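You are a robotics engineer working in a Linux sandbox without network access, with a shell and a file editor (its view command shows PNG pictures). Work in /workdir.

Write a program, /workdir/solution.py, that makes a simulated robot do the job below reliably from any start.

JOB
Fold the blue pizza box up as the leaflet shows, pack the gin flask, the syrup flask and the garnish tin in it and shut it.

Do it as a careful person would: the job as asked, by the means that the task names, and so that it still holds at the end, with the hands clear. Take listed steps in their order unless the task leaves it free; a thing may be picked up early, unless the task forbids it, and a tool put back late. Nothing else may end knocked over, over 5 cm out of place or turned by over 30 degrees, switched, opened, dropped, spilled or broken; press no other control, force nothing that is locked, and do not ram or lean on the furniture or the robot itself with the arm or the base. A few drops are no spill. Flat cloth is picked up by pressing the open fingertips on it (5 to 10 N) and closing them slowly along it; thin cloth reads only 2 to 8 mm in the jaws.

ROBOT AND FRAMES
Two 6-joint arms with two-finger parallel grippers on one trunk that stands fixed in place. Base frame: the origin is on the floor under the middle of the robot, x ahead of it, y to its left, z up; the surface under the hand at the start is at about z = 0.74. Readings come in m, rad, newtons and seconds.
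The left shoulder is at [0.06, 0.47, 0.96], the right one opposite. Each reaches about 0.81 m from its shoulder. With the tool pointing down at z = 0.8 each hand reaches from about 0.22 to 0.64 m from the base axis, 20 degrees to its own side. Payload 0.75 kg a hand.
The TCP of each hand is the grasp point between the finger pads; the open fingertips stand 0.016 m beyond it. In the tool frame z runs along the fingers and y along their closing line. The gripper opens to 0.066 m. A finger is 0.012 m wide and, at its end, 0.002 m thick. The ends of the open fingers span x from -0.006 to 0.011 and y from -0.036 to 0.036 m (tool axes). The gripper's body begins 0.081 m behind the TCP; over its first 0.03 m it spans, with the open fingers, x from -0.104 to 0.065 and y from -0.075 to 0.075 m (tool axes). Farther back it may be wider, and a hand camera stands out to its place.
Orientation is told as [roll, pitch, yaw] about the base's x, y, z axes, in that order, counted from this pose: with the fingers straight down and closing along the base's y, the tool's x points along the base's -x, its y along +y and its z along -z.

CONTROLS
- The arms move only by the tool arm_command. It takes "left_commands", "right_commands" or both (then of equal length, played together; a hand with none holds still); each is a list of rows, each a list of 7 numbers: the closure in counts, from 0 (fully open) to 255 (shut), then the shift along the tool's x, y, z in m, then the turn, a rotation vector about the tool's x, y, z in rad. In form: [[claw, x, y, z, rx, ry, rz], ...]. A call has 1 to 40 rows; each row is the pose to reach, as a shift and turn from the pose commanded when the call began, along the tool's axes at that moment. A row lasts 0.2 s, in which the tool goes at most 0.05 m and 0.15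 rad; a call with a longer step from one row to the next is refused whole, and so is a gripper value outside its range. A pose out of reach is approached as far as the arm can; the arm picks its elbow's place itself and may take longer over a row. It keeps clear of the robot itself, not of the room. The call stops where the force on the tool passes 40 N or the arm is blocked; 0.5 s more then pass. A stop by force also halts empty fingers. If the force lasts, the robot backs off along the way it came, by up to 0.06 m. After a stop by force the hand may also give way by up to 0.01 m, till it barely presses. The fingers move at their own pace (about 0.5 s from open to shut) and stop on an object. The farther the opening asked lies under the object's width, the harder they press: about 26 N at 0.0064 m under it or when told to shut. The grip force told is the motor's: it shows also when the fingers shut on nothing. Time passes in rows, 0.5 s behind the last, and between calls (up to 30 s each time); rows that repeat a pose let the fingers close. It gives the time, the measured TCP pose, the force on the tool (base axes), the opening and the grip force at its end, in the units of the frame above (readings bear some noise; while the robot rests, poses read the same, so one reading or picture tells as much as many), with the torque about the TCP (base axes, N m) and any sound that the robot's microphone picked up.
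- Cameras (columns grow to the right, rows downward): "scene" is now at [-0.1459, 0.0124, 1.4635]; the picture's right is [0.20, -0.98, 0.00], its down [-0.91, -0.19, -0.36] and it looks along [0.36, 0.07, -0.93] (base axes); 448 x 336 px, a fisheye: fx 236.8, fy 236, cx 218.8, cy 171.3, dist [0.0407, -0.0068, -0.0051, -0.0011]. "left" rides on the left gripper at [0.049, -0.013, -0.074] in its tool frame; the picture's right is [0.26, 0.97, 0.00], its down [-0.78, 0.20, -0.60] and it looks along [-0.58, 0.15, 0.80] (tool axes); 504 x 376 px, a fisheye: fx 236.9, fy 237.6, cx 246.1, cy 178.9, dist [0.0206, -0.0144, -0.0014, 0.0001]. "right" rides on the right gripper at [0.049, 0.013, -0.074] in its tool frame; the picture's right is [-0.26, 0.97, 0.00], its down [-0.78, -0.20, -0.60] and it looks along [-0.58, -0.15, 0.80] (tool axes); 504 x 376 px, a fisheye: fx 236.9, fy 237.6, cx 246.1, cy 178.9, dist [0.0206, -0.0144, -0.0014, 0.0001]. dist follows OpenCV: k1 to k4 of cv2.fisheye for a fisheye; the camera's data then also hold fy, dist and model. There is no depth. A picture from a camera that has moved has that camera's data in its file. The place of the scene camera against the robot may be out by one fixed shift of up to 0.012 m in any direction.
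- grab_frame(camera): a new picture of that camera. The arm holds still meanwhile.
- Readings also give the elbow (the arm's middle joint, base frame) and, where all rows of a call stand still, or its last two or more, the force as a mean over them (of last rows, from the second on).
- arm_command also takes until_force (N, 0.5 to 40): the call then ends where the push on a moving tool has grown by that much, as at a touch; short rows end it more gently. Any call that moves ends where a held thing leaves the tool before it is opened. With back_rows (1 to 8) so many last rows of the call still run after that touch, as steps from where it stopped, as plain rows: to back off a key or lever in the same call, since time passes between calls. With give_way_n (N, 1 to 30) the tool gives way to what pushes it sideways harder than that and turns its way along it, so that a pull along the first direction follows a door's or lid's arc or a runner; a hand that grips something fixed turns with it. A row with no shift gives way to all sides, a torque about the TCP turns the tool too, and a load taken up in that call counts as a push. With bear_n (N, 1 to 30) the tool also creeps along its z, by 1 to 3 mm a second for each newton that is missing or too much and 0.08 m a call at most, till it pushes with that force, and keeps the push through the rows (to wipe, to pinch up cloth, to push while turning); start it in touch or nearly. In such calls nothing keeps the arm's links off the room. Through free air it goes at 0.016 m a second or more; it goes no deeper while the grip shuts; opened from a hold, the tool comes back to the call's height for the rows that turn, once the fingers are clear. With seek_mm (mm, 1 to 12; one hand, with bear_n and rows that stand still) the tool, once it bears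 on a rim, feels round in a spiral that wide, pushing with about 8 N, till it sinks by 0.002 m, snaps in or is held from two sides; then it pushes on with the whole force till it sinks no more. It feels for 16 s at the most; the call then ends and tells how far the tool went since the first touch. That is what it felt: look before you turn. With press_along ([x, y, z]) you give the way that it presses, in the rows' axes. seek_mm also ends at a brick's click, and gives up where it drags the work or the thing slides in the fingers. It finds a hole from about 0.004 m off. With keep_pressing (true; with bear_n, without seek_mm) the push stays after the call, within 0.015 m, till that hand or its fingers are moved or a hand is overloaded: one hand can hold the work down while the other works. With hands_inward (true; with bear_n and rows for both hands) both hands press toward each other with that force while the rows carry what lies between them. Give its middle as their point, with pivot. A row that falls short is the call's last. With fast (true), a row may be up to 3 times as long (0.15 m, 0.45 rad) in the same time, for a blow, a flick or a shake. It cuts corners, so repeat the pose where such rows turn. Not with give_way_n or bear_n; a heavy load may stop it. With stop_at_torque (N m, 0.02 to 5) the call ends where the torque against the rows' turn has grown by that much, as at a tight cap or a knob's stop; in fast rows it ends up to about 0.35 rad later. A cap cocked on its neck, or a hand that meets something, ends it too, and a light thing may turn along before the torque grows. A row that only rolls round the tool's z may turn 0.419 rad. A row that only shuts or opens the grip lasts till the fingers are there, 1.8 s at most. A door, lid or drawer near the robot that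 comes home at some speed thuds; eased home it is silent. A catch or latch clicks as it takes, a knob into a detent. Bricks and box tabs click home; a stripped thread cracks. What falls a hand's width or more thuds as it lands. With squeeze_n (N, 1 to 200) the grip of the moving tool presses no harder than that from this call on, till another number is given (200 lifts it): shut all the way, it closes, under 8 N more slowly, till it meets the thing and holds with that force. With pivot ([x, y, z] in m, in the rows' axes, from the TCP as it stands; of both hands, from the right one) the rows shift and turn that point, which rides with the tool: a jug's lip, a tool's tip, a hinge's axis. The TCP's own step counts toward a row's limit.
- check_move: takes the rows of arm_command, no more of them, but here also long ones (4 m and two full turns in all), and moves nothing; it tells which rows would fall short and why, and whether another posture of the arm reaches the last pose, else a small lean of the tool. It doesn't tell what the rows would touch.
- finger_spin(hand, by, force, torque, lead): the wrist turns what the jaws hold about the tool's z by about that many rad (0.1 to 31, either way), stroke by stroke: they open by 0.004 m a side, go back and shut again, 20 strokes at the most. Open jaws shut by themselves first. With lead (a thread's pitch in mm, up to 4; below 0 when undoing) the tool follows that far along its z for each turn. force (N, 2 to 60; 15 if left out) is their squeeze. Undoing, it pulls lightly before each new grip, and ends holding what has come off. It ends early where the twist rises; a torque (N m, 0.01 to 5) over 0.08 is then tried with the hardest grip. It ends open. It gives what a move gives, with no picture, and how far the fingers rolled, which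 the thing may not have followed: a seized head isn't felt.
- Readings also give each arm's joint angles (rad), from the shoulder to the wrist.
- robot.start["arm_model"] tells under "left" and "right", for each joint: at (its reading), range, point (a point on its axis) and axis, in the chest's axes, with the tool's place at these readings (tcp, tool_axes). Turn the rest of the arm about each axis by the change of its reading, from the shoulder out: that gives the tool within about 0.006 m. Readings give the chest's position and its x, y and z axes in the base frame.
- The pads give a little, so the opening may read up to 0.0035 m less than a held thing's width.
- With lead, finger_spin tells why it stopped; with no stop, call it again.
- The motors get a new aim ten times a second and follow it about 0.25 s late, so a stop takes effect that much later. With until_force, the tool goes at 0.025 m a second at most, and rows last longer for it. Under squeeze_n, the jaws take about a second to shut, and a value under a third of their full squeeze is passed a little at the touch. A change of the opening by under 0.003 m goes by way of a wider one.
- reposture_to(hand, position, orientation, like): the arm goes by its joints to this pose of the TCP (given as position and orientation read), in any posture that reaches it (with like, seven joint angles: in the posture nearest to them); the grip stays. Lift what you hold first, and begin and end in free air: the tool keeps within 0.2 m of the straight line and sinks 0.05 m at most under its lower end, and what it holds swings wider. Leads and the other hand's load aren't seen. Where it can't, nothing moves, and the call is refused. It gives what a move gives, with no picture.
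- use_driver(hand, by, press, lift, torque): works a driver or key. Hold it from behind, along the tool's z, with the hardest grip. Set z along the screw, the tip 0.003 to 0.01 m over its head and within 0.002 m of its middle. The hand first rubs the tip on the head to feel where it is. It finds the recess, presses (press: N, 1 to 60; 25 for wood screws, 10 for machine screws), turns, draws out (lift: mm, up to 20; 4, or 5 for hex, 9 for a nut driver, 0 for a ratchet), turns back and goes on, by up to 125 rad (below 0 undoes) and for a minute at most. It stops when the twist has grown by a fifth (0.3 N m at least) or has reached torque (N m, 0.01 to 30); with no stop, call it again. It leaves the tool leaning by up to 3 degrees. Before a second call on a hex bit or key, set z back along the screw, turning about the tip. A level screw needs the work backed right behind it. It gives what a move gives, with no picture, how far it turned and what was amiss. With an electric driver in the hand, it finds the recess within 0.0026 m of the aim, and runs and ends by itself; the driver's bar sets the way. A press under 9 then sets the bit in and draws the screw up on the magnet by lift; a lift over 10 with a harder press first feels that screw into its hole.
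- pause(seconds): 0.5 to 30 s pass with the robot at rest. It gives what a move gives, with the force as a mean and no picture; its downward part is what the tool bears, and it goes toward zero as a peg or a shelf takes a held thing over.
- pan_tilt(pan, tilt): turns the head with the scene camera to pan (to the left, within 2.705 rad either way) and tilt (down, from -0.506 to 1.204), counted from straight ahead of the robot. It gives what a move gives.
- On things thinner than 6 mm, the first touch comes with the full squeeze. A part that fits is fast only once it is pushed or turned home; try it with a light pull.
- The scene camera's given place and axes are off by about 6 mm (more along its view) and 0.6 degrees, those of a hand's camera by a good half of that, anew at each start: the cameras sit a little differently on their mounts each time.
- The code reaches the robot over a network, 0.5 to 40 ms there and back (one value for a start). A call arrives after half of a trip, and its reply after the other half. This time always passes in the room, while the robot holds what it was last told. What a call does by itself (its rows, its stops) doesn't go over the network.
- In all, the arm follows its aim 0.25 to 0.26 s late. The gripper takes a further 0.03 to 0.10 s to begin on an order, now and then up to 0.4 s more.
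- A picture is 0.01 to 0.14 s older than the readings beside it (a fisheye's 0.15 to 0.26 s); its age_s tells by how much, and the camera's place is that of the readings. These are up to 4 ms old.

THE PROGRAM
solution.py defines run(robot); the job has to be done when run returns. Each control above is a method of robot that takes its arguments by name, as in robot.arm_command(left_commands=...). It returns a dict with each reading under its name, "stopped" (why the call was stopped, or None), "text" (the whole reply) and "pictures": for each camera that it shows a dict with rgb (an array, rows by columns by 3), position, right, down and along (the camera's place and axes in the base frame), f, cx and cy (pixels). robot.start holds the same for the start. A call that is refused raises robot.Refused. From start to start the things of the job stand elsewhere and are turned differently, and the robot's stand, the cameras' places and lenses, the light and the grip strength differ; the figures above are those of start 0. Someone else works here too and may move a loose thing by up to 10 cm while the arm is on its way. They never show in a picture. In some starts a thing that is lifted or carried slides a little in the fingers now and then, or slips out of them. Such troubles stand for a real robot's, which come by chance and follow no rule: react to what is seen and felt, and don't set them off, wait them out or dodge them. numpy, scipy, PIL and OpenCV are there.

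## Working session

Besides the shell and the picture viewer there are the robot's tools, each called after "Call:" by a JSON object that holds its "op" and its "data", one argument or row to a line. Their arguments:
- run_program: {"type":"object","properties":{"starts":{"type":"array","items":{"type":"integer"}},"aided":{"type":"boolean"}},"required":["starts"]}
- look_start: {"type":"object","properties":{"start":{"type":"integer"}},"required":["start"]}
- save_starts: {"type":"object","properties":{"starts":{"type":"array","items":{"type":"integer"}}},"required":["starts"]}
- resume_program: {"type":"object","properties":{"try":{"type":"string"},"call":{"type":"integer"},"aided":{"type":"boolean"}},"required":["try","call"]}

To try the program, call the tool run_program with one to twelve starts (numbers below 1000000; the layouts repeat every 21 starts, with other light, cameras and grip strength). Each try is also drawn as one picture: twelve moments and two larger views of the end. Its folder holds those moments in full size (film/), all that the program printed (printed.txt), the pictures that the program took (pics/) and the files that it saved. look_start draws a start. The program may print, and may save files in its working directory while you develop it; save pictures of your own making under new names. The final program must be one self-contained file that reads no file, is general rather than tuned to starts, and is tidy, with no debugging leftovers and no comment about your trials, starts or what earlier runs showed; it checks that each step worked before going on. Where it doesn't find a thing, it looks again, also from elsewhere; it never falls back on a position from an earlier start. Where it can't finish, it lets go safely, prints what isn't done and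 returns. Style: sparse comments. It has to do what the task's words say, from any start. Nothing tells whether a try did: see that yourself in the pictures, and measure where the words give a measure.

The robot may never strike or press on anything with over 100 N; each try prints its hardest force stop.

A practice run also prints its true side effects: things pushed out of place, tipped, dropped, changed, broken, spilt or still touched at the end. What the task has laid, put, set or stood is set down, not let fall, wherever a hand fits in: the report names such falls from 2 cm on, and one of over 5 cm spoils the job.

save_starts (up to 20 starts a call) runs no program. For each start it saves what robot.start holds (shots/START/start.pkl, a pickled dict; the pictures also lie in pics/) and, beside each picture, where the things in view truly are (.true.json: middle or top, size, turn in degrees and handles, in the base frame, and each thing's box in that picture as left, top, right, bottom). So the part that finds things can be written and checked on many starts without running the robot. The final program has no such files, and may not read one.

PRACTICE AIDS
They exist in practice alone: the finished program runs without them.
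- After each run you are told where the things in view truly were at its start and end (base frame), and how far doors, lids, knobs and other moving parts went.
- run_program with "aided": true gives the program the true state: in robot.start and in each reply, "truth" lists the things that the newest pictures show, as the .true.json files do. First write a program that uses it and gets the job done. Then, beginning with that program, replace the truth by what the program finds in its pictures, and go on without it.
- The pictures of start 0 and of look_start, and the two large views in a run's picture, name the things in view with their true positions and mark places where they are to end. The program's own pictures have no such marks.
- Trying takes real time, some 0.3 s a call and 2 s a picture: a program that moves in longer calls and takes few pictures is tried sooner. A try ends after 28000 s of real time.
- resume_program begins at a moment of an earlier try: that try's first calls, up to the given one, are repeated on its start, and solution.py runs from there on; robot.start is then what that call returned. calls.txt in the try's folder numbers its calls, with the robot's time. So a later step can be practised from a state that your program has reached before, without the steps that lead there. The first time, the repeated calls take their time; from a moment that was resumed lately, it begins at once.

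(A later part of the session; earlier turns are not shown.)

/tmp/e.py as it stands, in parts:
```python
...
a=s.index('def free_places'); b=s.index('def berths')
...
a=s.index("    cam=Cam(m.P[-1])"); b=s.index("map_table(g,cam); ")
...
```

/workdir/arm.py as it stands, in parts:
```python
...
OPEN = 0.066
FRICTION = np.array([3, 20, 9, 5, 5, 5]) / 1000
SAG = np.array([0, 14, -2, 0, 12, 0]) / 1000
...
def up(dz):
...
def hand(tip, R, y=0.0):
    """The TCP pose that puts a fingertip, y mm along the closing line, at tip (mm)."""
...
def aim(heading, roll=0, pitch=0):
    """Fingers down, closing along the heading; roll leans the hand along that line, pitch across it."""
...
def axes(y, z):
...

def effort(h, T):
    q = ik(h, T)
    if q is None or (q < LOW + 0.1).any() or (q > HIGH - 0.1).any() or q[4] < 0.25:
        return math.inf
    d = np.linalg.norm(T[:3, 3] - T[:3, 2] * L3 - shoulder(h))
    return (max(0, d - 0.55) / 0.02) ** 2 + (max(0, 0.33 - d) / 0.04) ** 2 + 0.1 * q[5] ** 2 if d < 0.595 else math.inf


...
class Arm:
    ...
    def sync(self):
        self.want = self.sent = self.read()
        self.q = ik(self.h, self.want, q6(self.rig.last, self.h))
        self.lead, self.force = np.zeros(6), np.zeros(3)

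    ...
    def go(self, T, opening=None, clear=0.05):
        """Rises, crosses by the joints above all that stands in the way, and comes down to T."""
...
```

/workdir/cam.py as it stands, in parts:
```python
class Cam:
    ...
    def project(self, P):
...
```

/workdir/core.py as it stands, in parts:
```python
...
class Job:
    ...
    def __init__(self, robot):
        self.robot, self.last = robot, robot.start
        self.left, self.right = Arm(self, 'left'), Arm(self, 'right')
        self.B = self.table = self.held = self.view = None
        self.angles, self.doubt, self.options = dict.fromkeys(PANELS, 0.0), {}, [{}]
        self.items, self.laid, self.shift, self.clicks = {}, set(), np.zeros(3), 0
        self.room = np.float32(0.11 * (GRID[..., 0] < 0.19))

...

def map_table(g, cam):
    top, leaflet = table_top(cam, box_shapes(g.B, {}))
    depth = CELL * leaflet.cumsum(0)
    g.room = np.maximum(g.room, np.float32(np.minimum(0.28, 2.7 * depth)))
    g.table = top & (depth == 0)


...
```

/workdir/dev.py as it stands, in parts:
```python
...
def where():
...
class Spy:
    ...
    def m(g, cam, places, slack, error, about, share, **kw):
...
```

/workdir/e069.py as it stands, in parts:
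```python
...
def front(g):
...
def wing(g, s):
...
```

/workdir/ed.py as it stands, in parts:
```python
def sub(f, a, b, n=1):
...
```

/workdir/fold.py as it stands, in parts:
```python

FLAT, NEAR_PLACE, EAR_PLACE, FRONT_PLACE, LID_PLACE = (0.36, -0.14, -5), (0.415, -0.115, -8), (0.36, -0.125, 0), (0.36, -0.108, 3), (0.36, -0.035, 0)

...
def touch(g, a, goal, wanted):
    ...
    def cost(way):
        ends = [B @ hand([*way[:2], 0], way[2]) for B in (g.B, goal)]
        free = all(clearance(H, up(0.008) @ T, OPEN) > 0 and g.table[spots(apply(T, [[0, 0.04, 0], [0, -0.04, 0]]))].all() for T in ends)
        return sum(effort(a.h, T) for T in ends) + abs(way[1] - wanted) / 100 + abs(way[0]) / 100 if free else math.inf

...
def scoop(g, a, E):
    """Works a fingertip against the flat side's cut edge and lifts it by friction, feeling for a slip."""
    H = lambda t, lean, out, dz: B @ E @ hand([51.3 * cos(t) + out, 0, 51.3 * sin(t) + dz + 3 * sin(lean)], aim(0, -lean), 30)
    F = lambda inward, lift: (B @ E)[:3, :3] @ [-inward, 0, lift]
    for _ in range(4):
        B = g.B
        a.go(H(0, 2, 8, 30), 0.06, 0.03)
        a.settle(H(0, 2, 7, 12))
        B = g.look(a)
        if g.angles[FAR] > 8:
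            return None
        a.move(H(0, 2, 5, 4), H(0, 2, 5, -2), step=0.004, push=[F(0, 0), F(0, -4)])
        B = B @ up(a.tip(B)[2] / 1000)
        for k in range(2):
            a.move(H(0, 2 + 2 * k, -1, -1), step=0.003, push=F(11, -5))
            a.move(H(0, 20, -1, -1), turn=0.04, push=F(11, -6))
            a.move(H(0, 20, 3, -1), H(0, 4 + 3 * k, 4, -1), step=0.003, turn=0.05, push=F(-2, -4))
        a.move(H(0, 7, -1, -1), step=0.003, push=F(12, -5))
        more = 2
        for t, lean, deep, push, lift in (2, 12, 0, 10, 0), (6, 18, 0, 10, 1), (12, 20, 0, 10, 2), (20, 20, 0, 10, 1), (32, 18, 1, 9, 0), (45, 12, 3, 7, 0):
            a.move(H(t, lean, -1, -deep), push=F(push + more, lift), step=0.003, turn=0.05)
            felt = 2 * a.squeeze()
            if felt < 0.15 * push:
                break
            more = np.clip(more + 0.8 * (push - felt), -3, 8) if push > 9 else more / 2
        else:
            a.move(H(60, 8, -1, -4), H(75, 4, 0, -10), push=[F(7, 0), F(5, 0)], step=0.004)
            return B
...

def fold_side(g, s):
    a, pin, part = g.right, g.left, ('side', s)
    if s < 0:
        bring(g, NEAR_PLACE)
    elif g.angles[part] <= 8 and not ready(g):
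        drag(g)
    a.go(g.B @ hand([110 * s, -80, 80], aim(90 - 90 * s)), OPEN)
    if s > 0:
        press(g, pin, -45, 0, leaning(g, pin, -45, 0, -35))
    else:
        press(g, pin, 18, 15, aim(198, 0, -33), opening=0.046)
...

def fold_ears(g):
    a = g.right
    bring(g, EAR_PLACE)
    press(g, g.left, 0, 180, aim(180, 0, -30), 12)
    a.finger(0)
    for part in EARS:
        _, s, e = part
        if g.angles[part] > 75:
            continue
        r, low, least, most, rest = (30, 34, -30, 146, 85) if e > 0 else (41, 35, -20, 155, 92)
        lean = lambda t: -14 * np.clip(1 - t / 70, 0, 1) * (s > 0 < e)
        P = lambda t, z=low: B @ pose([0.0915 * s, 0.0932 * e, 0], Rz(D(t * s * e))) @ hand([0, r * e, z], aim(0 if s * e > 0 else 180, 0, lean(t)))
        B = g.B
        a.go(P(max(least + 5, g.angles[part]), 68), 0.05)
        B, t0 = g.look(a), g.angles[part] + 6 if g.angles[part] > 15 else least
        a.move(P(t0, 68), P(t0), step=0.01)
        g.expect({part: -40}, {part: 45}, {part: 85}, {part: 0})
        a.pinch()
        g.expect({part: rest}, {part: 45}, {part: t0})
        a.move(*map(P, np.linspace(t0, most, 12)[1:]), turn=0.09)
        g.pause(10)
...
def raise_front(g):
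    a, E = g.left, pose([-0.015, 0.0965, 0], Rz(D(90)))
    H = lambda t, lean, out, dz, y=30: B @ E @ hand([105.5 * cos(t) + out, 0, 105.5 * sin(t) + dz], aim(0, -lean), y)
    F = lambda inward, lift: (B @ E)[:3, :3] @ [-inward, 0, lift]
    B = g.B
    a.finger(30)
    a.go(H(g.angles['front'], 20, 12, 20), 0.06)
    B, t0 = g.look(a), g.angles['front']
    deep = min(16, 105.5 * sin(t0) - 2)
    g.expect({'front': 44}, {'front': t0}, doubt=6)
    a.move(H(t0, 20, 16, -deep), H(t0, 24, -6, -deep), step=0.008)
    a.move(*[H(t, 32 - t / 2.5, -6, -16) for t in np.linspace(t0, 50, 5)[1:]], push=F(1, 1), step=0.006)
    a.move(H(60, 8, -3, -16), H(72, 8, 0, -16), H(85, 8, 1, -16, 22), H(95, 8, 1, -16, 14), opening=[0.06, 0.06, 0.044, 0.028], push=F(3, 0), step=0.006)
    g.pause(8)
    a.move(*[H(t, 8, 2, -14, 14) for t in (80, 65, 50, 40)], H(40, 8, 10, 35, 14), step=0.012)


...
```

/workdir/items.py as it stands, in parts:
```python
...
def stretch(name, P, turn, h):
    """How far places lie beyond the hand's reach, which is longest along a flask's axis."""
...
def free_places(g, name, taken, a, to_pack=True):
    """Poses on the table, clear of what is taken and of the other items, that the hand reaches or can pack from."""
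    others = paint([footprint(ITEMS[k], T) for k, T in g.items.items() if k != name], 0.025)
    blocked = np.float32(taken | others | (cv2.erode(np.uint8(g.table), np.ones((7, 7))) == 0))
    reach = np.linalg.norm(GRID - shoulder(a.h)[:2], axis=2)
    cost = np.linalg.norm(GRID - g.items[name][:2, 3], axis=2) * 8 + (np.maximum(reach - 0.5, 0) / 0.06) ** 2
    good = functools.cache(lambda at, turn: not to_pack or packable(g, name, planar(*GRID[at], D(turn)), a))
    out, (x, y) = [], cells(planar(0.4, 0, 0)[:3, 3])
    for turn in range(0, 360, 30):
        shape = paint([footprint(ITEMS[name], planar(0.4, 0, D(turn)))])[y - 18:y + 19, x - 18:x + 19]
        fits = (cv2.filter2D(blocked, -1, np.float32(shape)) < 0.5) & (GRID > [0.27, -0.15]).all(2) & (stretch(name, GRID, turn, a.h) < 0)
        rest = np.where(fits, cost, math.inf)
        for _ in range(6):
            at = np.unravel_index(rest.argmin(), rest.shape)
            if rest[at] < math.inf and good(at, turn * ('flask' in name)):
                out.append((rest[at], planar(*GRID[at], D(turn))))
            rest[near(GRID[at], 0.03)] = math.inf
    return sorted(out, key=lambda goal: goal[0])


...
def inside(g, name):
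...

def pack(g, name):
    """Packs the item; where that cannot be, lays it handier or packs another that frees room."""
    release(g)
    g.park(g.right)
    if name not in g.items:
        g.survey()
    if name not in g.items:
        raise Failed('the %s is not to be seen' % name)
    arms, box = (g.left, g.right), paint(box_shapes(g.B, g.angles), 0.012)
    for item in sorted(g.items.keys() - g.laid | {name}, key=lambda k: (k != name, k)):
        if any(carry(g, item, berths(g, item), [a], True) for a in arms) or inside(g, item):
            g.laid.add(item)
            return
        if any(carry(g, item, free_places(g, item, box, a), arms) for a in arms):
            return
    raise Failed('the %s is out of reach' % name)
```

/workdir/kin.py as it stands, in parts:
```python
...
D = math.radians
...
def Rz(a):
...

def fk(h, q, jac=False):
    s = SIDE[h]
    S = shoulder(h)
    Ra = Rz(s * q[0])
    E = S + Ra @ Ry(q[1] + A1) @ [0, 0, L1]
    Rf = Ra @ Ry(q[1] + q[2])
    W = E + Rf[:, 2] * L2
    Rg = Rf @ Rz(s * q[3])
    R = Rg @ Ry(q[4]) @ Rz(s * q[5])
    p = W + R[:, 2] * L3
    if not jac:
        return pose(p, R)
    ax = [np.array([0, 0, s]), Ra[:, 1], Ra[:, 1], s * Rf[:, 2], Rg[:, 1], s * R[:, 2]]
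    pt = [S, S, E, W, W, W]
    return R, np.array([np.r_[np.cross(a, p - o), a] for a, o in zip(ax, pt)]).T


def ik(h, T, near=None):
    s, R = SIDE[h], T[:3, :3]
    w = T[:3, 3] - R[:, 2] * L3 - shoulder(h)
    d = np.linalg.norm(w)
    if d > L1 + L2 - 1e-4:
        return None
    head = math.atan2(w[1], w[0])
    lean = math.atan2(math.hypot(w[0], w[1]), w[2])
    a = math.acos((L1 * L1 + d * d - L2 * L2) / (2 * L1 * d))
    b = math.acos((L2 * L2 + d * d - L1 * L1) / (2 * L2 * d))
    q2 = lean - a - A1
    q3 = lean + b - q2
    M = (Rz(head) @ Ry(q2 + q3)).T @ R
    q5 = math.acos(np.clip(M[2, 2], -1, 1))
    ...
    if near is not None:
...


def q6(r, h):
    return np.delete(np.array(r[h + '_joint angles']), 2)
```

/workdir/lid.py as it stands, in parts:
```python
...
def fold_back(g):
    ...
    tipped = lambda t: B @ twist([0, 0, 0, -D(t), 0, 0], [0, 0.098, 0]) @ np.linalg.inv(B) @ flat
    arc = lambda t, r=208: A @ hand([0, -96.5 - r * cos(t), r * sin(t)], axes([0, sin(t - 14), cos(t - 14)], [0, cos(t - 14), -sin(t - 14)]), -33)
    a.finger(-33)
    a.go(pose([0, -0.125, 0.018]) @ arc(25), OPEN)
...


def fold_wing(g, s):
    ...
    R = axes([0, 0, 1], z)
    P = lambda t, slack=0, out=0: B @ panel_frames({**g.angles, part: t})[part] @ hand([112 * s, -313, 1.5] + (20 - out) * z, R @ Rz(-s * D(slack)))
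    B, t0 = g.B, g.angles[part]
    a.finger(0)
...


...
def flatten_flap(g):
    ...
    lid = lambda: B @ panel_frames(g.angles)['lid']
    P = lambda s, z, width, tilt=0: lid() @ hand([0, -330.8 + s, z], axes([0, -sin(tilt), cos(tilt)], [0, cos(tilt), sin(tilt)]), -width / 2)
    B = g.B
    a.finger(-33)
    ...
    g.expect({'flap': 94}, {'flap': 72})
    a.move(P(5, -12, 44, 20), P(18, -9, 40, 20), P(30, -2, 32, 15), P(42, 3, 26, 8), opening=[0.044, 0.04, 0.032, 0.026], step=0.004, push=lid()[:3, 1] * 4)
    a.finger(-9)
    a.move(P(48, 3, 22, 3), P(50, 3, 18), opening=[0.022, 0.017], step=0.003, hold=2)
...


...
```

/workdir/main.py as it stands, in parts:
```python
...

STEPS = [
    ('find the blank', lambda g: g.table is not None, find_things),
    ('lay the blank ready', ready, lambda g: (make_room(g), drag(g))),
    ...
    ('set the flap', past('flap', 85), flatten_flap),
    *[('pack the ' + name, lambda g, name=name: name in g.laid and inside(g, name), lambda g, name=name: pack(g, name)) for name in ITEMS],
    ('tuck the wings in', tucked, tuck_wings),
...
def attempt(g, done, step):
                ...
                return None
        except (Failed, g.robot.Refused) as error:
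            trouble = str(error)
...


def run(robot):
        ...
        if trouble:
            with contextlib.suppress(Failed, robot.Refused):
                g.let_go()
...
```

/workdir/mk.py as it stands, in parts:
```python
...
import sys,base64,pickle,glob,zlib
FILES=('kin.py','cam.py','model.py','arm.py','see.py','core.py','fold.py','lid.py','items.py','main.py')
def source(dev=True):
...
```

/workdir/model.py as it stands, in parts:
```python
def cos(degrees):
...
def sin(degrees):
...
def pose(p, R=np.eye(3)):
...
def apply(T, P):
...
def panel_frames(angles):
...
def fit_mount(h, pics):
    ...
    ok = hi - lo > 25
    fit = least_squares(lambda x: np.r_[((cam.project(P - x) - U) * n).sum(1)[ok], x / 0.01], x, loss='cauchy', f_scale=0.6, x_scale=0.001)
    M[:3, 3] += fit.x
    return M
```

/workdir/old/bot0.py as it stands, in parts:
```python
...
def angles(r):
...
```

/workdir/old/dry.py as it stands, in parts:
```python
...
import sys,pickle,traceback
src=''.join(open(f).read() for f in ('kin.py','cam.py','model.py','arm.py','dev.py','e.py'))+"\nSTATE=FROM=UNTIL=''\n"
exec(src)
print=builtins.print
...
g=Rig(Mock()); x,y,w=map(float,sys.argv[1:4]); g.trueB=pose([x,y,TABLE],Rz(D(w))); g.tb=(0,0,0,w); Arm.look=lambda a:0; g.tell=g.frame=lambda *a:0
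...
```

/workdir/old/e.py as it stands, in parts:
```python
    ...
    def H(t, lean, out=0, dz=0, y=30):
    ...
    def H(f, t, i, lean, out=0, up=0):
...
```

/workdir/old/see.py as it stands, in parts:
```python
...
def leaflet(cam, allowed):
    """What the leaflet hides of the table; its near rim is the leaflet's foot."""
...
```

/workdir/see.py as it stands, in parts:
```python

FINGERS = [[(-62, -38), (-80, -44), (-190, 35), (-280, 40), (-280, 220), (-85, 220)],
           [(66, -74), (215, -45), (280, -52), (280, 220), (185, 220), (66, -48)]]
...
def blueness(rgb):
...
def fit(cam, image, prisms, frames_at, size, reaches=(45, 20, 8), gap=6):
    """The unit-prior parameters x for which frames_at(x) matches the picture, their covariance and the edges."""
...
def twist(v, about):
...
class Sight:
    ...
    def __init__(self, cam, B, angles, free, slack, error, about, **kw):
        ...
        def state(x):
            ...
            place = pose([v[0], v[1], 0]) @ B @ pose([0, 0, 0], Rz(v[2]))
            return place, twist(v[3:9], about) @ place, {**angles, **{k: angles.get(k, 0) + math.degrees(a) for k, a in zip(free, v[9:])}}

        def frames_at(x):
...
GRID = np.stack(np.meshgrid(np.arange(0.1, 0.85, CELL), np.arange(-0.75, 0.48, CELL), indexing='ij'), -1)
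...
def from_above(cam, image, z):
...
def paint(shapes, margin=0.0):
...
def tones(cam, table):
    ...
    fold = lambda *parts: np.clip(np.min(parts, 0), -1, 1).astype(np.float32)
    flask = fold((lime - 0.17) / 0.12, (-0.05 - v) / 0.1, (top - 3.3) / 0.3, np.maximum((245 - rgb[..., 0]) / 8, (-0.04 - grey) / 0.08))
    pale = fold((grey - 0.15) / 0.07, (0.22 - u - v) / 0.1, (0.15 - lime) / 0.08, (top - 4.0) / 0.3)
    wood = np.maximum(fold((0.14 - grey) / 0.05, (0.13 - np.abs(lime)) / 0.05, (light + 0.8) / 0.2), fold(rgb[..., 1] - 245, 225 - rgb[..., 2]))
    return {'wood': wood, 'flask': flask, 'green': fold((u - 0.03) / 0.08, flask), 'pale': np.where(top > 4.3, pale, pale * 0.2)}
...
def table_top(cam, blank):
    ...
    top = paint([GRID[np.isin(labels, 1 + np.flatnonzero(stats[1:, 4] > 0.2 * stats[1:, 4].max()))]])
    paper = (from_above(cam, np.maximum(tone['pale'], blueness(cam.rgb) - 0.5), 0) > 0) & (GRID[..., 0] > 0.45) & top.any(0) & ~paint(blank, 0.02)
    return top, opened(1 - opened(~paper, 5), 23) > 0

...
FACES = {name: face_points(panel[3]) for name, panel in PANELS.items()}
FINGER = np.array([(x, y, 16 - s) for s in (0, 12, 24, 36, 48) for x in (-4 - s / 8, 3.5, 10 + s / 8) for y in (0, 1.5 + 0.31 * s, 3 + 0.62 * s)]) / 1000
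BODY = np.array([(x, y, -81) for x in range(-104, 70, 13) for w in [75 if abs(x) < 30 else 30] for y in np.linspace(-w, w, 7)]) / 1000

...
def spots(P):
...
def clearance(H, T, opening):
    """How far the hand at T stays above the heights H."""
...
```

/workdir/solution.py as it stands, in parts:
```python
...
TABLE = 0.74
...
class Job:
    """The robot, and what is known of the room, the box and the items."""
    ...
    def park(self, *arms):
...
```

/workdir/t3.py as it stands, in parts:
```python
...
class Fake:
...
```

```bash
cd /workdir && python3 - <<'E'
from ed import sub
# kinematics
sub('kin.py',"def fk(h, q, jac=False):\n","def fk(h, q, jac=False):\n    \"\"\"The tool's pose at the six joint angles, or its turn and Jacobian.\"\"\"\n")
sub('kin.py',"def ik(h, T, near=None):\n","def ik(h, T, near=None):\n    \"\"\"The elbow-up joint angles for the tool's pose, or None beyond reach.\"\"\"\n")
sub('kin.py',"def q6(r, h):\n    return np.delete(np.array(r[h + '_joint angles']), 2)","def joints(reply, h):\n    return np.delete(np.array(reply[h + '_joint angles']), 2)")
sub('model.py',"    fit = least_squares(lambda x: np.r_[((cam.project(P - x) - U) * n).sum(1)[ok], x / 0.01], x, loss='cauchy', f_scale=0.6, x_scale=0.001)\n    M[:3, 3] += fit.x\n",
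"    misses = lambda x: np.r_[((cam.project(P - x) - U) * n).sum(1)[ok], x / 0.01]\n    M[:3, 3] += least_squares(misses, x, loss='cauchy', f_scale=0.6, x_scale=0.001).x\n")
sub('arm.py',"FRICTION = np","# For each joint: the lag by friction and by weight in rad, and how it gives in rad per N m.\nFRICTION = np")
sub('arm.py',"        self.q = ik(self.h, self.want, q6(self.rig.last, self.h))\n","        told = joints(self.rig.last, self.h)\n        solved = ik(self.h, self.want, told)\n        self.q = told if solved is None else solved\n")
sub('arm.py',"def effort(h, T):\n","def effort(h, T):\n    \"\"\"How awkward the pose is for the arm; infinite where it cannot be held.\"\"\"\n")
sub('see.py',"""            return place, twist(v[3:9], about) @ place, {**angles, **{k: angles.get(k, 0) + math.degrees(a) for k, a in zip(free, v[9:])}}
""","""            turned = {k: angles.get(k, 0) + math.degrees(a) for k, a in zip(free, v[9:])}
            return place, twist(v[3:9], about) @ place, {**angles, **turned}
""")
sub('see.py',"""    flask = fold((lime - 0.17) / 0.12, (-0.05 - v) / 0.1, (top - 3.3) / 0.3, np.maximum((245 - rgb[..., 0]) / 8, (-0.04 - grey) / 0.08))
""","""    glare = fold(rgb[..., 1] - 245, 225 - rgb[..., 2])
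    no_glare = np.maximum((245 - rgb[..., 0]) / 8, (-0.04 - grey) / 0.08)
    flask = fold((lime - 0.17) / 0.12, (-0.05 - v) / 0.1, (top - 3.3) / 0.3, no_glare)
""")
sub('see.py',"(light + 0.8) / 0.2), fold(rgb[..., 1] - 245, 225 - rgb[..., 2]))","(light + 0.8) / 0.2), glare)")
sub('see.py',"""    paper = (from_above(cam, np.maximum(tone['pale'], blueness(cam.rgb) - 0.5), 0) > 0) & (GRID[..., 0] > 0.45) & top.any(0) & ~paint(blank, 0.02)
""","""    paper = from_above(cam, np.maximum(tone['pale'], blueness(cam.rgb) - 0.5), 0) > 0
    paper &= (GRID[..., 0] > 0.45) & top.any(0) & ~paint(blank, 0.02)
""")
sub('see.py',"for s in (0, 12, 24, 36, 48) for x in (-4 - s / 8","for s in (0, 12, 24, 36, 48)\n                   for x in (-4 - s / 8")
sub('see.py',"FINGERS = [[","# The open fingers' outlines in a hand camera's picture, in pixels from its centre.\nFINGERS = [[")
sub('fold.py',"FLAT, NEAR_PLACE, EAR_PLACE, FRONT_PLACE, LID_PLACE = (0.36, -0.14, -5), (0.415, -0.115, -8), (0.36, -0.125, 0), (0.36, -0.108, 3), (0.36, -0.035, 0)",
"""# Where both arms reach the box best for each fold: x, y and turn. The box's own x points to its far side, its y to its front.
FLAT = 0.36, -0.14, -5
NEAR_PLACE = 0.415, -0.115, -8
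EAR_PLACE = 0.36, -0.125, 0
FRONT_PLACE = 0.36, -0.108, 3
LID_PLACE = 0.36, -0.035, 0""")
sub('fold.py',"""        free = all(clearance(H, up(0.008) @ T, OPEN) > 0 and g.table[spots(apply(T, [[0, 0.04, 0], [0, -0.04, 0]]))].all() for T in ends)
""","""        borne = all(g.table[spots(apply(T, [[0, 0.04, 0], [0, -0.04, 0]]))].all() for T in ends)
        free = borne and all(clearance(H, up(0.008) @ T, OPEN) > 0 for T in ends)
""")
sub('fold.py',"""        for t, lean, deep, push, lift in (2, 12, 0, 10, 0), (6, 18, 0, 10, 1), (12, 20, 0, 10, 2), (20, 20, 0, 10, 1), (32, 18, 1, 9, 0), (45, 12, 3, 7, 0):""",
"""        for t, lean, deep, push, lift in stages:""")
sub('fold.py',"""    for _ in range(4):
        B = g.B
        a.go(H(0, 2, 8, 30), 0.06, 0.03)""","""    stages = (2, 12, 0, 10, 0), (6, 18, 0, 10, 1), (12, 20, 0, 10, 2), (20, 20, 0, 10, 1), (32, 18, 1, 9, 0), (45, 12, 3, 7, 0)
    for _ in range(4):
        B = g.B
        a.go(H(0, 2, 8, 30), 0.06, 0.03)""")
sub('fold.py',"""        P = lambda t, z=low: B @ pose([0.0915 * s, 0.0932 * e, 0], Rz(D(t * s * e))) @ hand([0, r * e, z], aim(0 if s * e > 0 else 180, 0, lean(t)))
""","""        ear = lambda t: B @ pose([0.0915 * s, 0.0932 * e, 0], Rz(D(t * s * e)))
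        P = lambda t, z=low: ear(t) @ hand([0, r * e, z], aim(0 if s * e > 0 else 180, 0, lean(t)))
""")
sub('fold.py',"H(95, 8, 1, -16, 14), opening=","H(95, 8, 1, -16, 14),\n           opening=")
sub('fold.py',"def fold_side(g, s):\n","def fold_side(g, s):\n    \"\"\"Folds the side far past upright and holds it there, so that it springs back to a right angle.\"\"\"\n")
sub('fold.py',"def fold_ears(g):\n","def fold_ears(g):\n    \"\"\"Pinches each ear from above and over-folds it about its crease.\"\"\"\n")
sub('lid.py',"""    arc = lambda t, r=208: A @ hand([0, -96.5 - r * cos(t), r * sin(t)], axes([0, sin(t - 14), cos(t - 14)], [0, cos(t - 14), -sin(t - 14)]), -33)
""","""    fork = lambda t: axes([0, sin(t), cos(t)], [0, cos(t), -sin(t)])
    arc = lambda t, r=208: A @ hand([0, -96.5 - r * cos(t), r * sin(t)], fork(t - 14), -33)
""")
sub('lid.py',"""    P = lambda t, slack=0, out=0: B @ panel_frames({**g.angles, part: t})[part] @ hand([112 * s, -313, 1.5] + (20 - out) * z, R @ Rz(-s * D(slack)))
""","""    wing = lambda t: B @ panel_frames({**g.angles, part: t})[part]
    P = lambda t, slack=0, out=0: wing(t) @ hand([112 * s, -313, 1.5] + (20 - out) * z, R @ Rz(-s * D(slack)))
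""")
sub('lid.py',"""    P = lambda s, z, width, tilt=0: lid() @ hand([0, -330.8 + s, z], axes([0, -sin(tilt), cos(tilt)], [0, cos(tilt), sin(tilt)]), -width / 2)
""","""    tilted = lambda tilt: axes([0, -sin(tilt), cos(tilt)], [0, cos(tilt), sin(tilt)])
    P = lambda s, z, width, tilt=0: lid() @ hand([0, -330.8 + s, z], tilted(tilt), -width / 2)
""")
sub('lid.py',"P(42, 3, 26, 8), opening=","P(42, 3, 26, 8),\n           opening=")
sub('items.py',"""        fits = (cv2.filter2D(blocked, -1, np.float32(shape)) < 0.5) & (GRID > [0.27, -0.15]).all(2) & (stretch(name, GRID, turn, a.h) < 0)
""","""        fits = cv2.filter2D(blocked, -1, np.float32(shape)) < 0.5
        fits &= (GRID > [0.27, -0.15]).all(2) & (stretch(name, GRID, turn, a.h) < 0)
""")
sub('items.py',"""def pack(g, name):""","""def packed(g, name):
    return name in g.laid and inside(g, name)


def pack(g, name):""")
sub('main.py',"lambda g, name=name: name in g.laid and inside(g, name), lambda g, name=name: pack(g, name))","functools.partial(packed, name=name), functools.partial(pack, name=name))")
sub('main.py',"        except (Failed, g.robot.Refused) as error:","        except (Failed, g.robot.Refused, ValueError) as error:")
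sub('main.py',"contextlib.suppress(Failed, robot.Refused)","contextlib.suppress(Failed, robot.Refused, ValueError)")
sub('main.py',"STEPS = [\n","# Each step: its name, the test that it is done, and the work.\nSTEPS = [\n")
sub('core.py',"        self.room = np.float32(0.11 * (GRID[..., 0] < 0.19))","        self.room = np.full(GRID.shape[:2], 0.22, np.float32)")
sub('core.py',"""    g.room = np.maximum(g.room, np.float32(np.minimum(0.28, 2.7 * depth)))
""","""    g.room = np.float32(np.where(GRID[..., 0] < 0.19, 0.11, np.minimum(0.28, 2.7 * depth)))
""")
sub('core.py',"def map_table(g, cam):\n","def map_table(g, cam):\n    \"\"\"Notes the free table, and the heights of the robot's deck and of the leaning leaflet.\"\"\"\n")
E
grep -n "q6(" *.py | grep -v solution; sed -n 1,60p dry.py; python3 t3.py
```

```text
# usage: dry.py layouts... : reach / leaflet check without the robot
import sys,pickle,time
from mk import source
from lay import layout
exec(source()+"STATE=''\n")
say=builtins.print
Failed.__init__=lambda e,*a:(Exception.__init__(e,*a),print('    FAILED',where(),*a))[0]
class Mock:
    class Refused(Exception): pass
    def __init__(s,i):
        s.start=pickle.load(open(f'shots/{i}/start.pkl','rb')); s.r=dict(s.start,text='',stopped=None); s.T,s.P=layout(i) if i<20 else (pickle.load(open('runs/080_start20/cp_1.pkl','rb'))['spy']['things'],None)
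    def arm_command(s,**kw):
        for h in SIDE:
            if h+'_commands' in kw:
                a=getattr(g,h); T=fk(h,a.q); s.r[h+'_position']=T[:3,3]; s.r[h+'_orientation']=Rot.from_matrix(T[:3,:3]@R0).as_euler('xyz'); s.r[h+'_opening']=max(.002,OPEN*(1-a.grip/255)); s.r[h+'_grasp_force']=15; s.r[h+'_joint angles']=np.insert(a.q,2,0)
        s.r['t']+=.2*len(list(kw.values())[0])+.5; s.n=getattr(s,'n',0)+1
        return dict(s.r)
    def pause(s,seconds): s.r['t']+=seconds; return dict(s.r)
plan0=Arm.plan
def plan(a,T,*r):
    out=plan0(a,T,*r); w=where()
    d=np.linalg.norm(T[:3,3]-T[:3,2]*L3-shoulder(a.h)); c=clearance(g.room-(g.room<.001),T,OPEN*(1-a.grip/255))
    if d>.592: warn[w+' far']=max(warn.get(w+' far',0),round(d*1000))
    if c<0: warn[w+' room']=min(warn.get(w+' room',0),round(c*1000))
    if np.abs(a.q[[3,5]]).max()>2.93: warn[w+' wrist']=round(np.abs(a.q[[3,5]]).max(),2)
    if abs(a.q[4])<.12: warn[w+' sing']=round(a.q[4],2)
    return out
Arm.plan=plan; Arm.pinch=lambda a,*r:a.jaws(0)
def look(g,*a,**k): g.options=[{}]; return g.B
Job.look=look; Job.watch=lambda g,*a:look(g) is not None; Job.survey=lambda g:g.park()
def spot(g,a,n,b=0): return True
holds=lambda a,n:True
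sd=set_down
def set_down(a,T,name): sd(a,T,name); V and print('    ',a.h,name,np.round(T[:2,3]*1000),'lean %.0f'%math.degrees(math.acos(-T[2,2])))
V='-v' in sys.argv; last=int(sys.argv[sys.argv.index('-u')+1]) if '-u' in sys.argv else 99
for i in [int(x) for x in sys.argv[1:(sys.argv+['-v']).index('-u' if '-u' in sys.argv else '-v')]]:
    m=Mock(i); g=Job(m); warn={}; b=m.T['blue pizza box']; g.B=planar(*b['centre'][:2],D(b['yaw']-180)); t0=time.time()
    g.items={n:planar(*m.T[n]['centre'][:2],D(m.T[n]['yaw'])) for n in ITEMS}
    if i<20: cam=Cam(m.P[-1]); cam.view=clear_view(cam,'scene'); B=find_box(cam,g.B,{},[[0]],.05)[0]; cam.p+=(g.B-Sight(cam,B,{},{},(.008,.008,.05),(0,0,.008,0,0,0),B[:3,3],gap=3,reaches=(12,6)).B)[:3,3]; map_table(g,cam)
    else: st=pickle.load(open('runs/080_start20/cp_1.pkl','rb')); g.table,g.room=st['table'],st['room']
    g.park(); print(i)
    for what,done,step in STEPS[1:last]:
        try:
            for k in range(3):
                if not done(g): step(g); g.clicks=2*(g.clicks>0 or 'roll' in what)
            if not done(g): print('   NOT DONE',what)
            if 'ready' in what and any(in_the_way(g,n) for n in ITEMS): print('   in the way',[n for n in ITEMS if in_the_way(g,n)])
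        except Failed as e: break
    print('   t %.0f calls %d cpu %.0f'%(m.r['t'],m.n,time.time()-t0),warn)
0  l [0.33 0.12 1.05] o[0. 0. 0.] zmin+0.006 xmax+0.000  r [ 0.39 -0.14  0.97] o[-0.  0.  0.] zmin+0.040 xmax+0.001
20  l [0.35 0.06 0.97] o[0. 0. 0.] zmin+0.038 xmax+0.001  r [ 0.37 -0.38  1.  ] o[-0.  0.  0.] zmin+0.009 xmax+0.002
104  l [0.35 0.02 1.01] o[ 0.  0. -0.] zmin+0.007 xmax+0.001  r [ 0.39 -0.33  1.06] o[-0.  0.  0.] zmin+0.004 xmax+0.001
125  l [0.35 0.   0.97] o[ 0.  0. -0.] zmin+0.042 xmax+0.002  r [ 0.39 -0.37  1.03] o[-0.  0.  0.] zmin+0.004 xmax+0.001
146  l [0.39 0.62 0.93] o[-0.  0.  0.] zmin+0.047 xmax+0.019  r [ 0.33 -0.3   1.01] o[-0.  0.  0.] zmin+0.004 xmax+0.001
[ 0.26 -0.    0.93  0.   -0.   -0.01  0.01 -0.  ] [0.47 0.62 1.08 0.05 0.02 0.01 0.03 0.  ]
[ 0.27 -0.4   0.97  0.    0.   -0.01  0.    0.  ] [ 0.46 -0.07  1.08  0.04  0.04 -0.    0.01  0.  ]
```

```bash
cd /workdir && cat >> t3.py <<'E'
bad=0
for x in (.32,.37,.42):
  for y in np.arange(-.45,-.05,.05):
    g=Job(Fake(st)); g.park()
    try: g.right.go(pose([x,y,TABLE+.15],aim(0)),OPEN); g.park()
    except Failed as e: print(x,y,e)
E
python3 t3.py | tail -n +8; timeout 550 python3 dry.py 0 5 11 17 20 2>&1 | cut -c1-220; python3 t.py scene | tail -1; python3 mk.py final; python3 -c "import solution; print(solution.run)"; cp solution.py good/final_088.py
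```

```text
0
   t 805 calls 316 cpu 3 {}
5
   t 864 calls 348 cpu 7 {}
11
   t 825 calls 330 cpu 5 {}
17
   t 837 calls 337 cpu 6 {}
20
   t 950 calls 377 cpu 8 {}
scene Counter({'n': 345, 'bad': 4}) {'flask': array([0.35, 0.5 , 0.59, 0.64]), 'tin': array([0.49, 0.59, 0.7 , 0.75])}
<function run at 0x7fc1121347c0>
```

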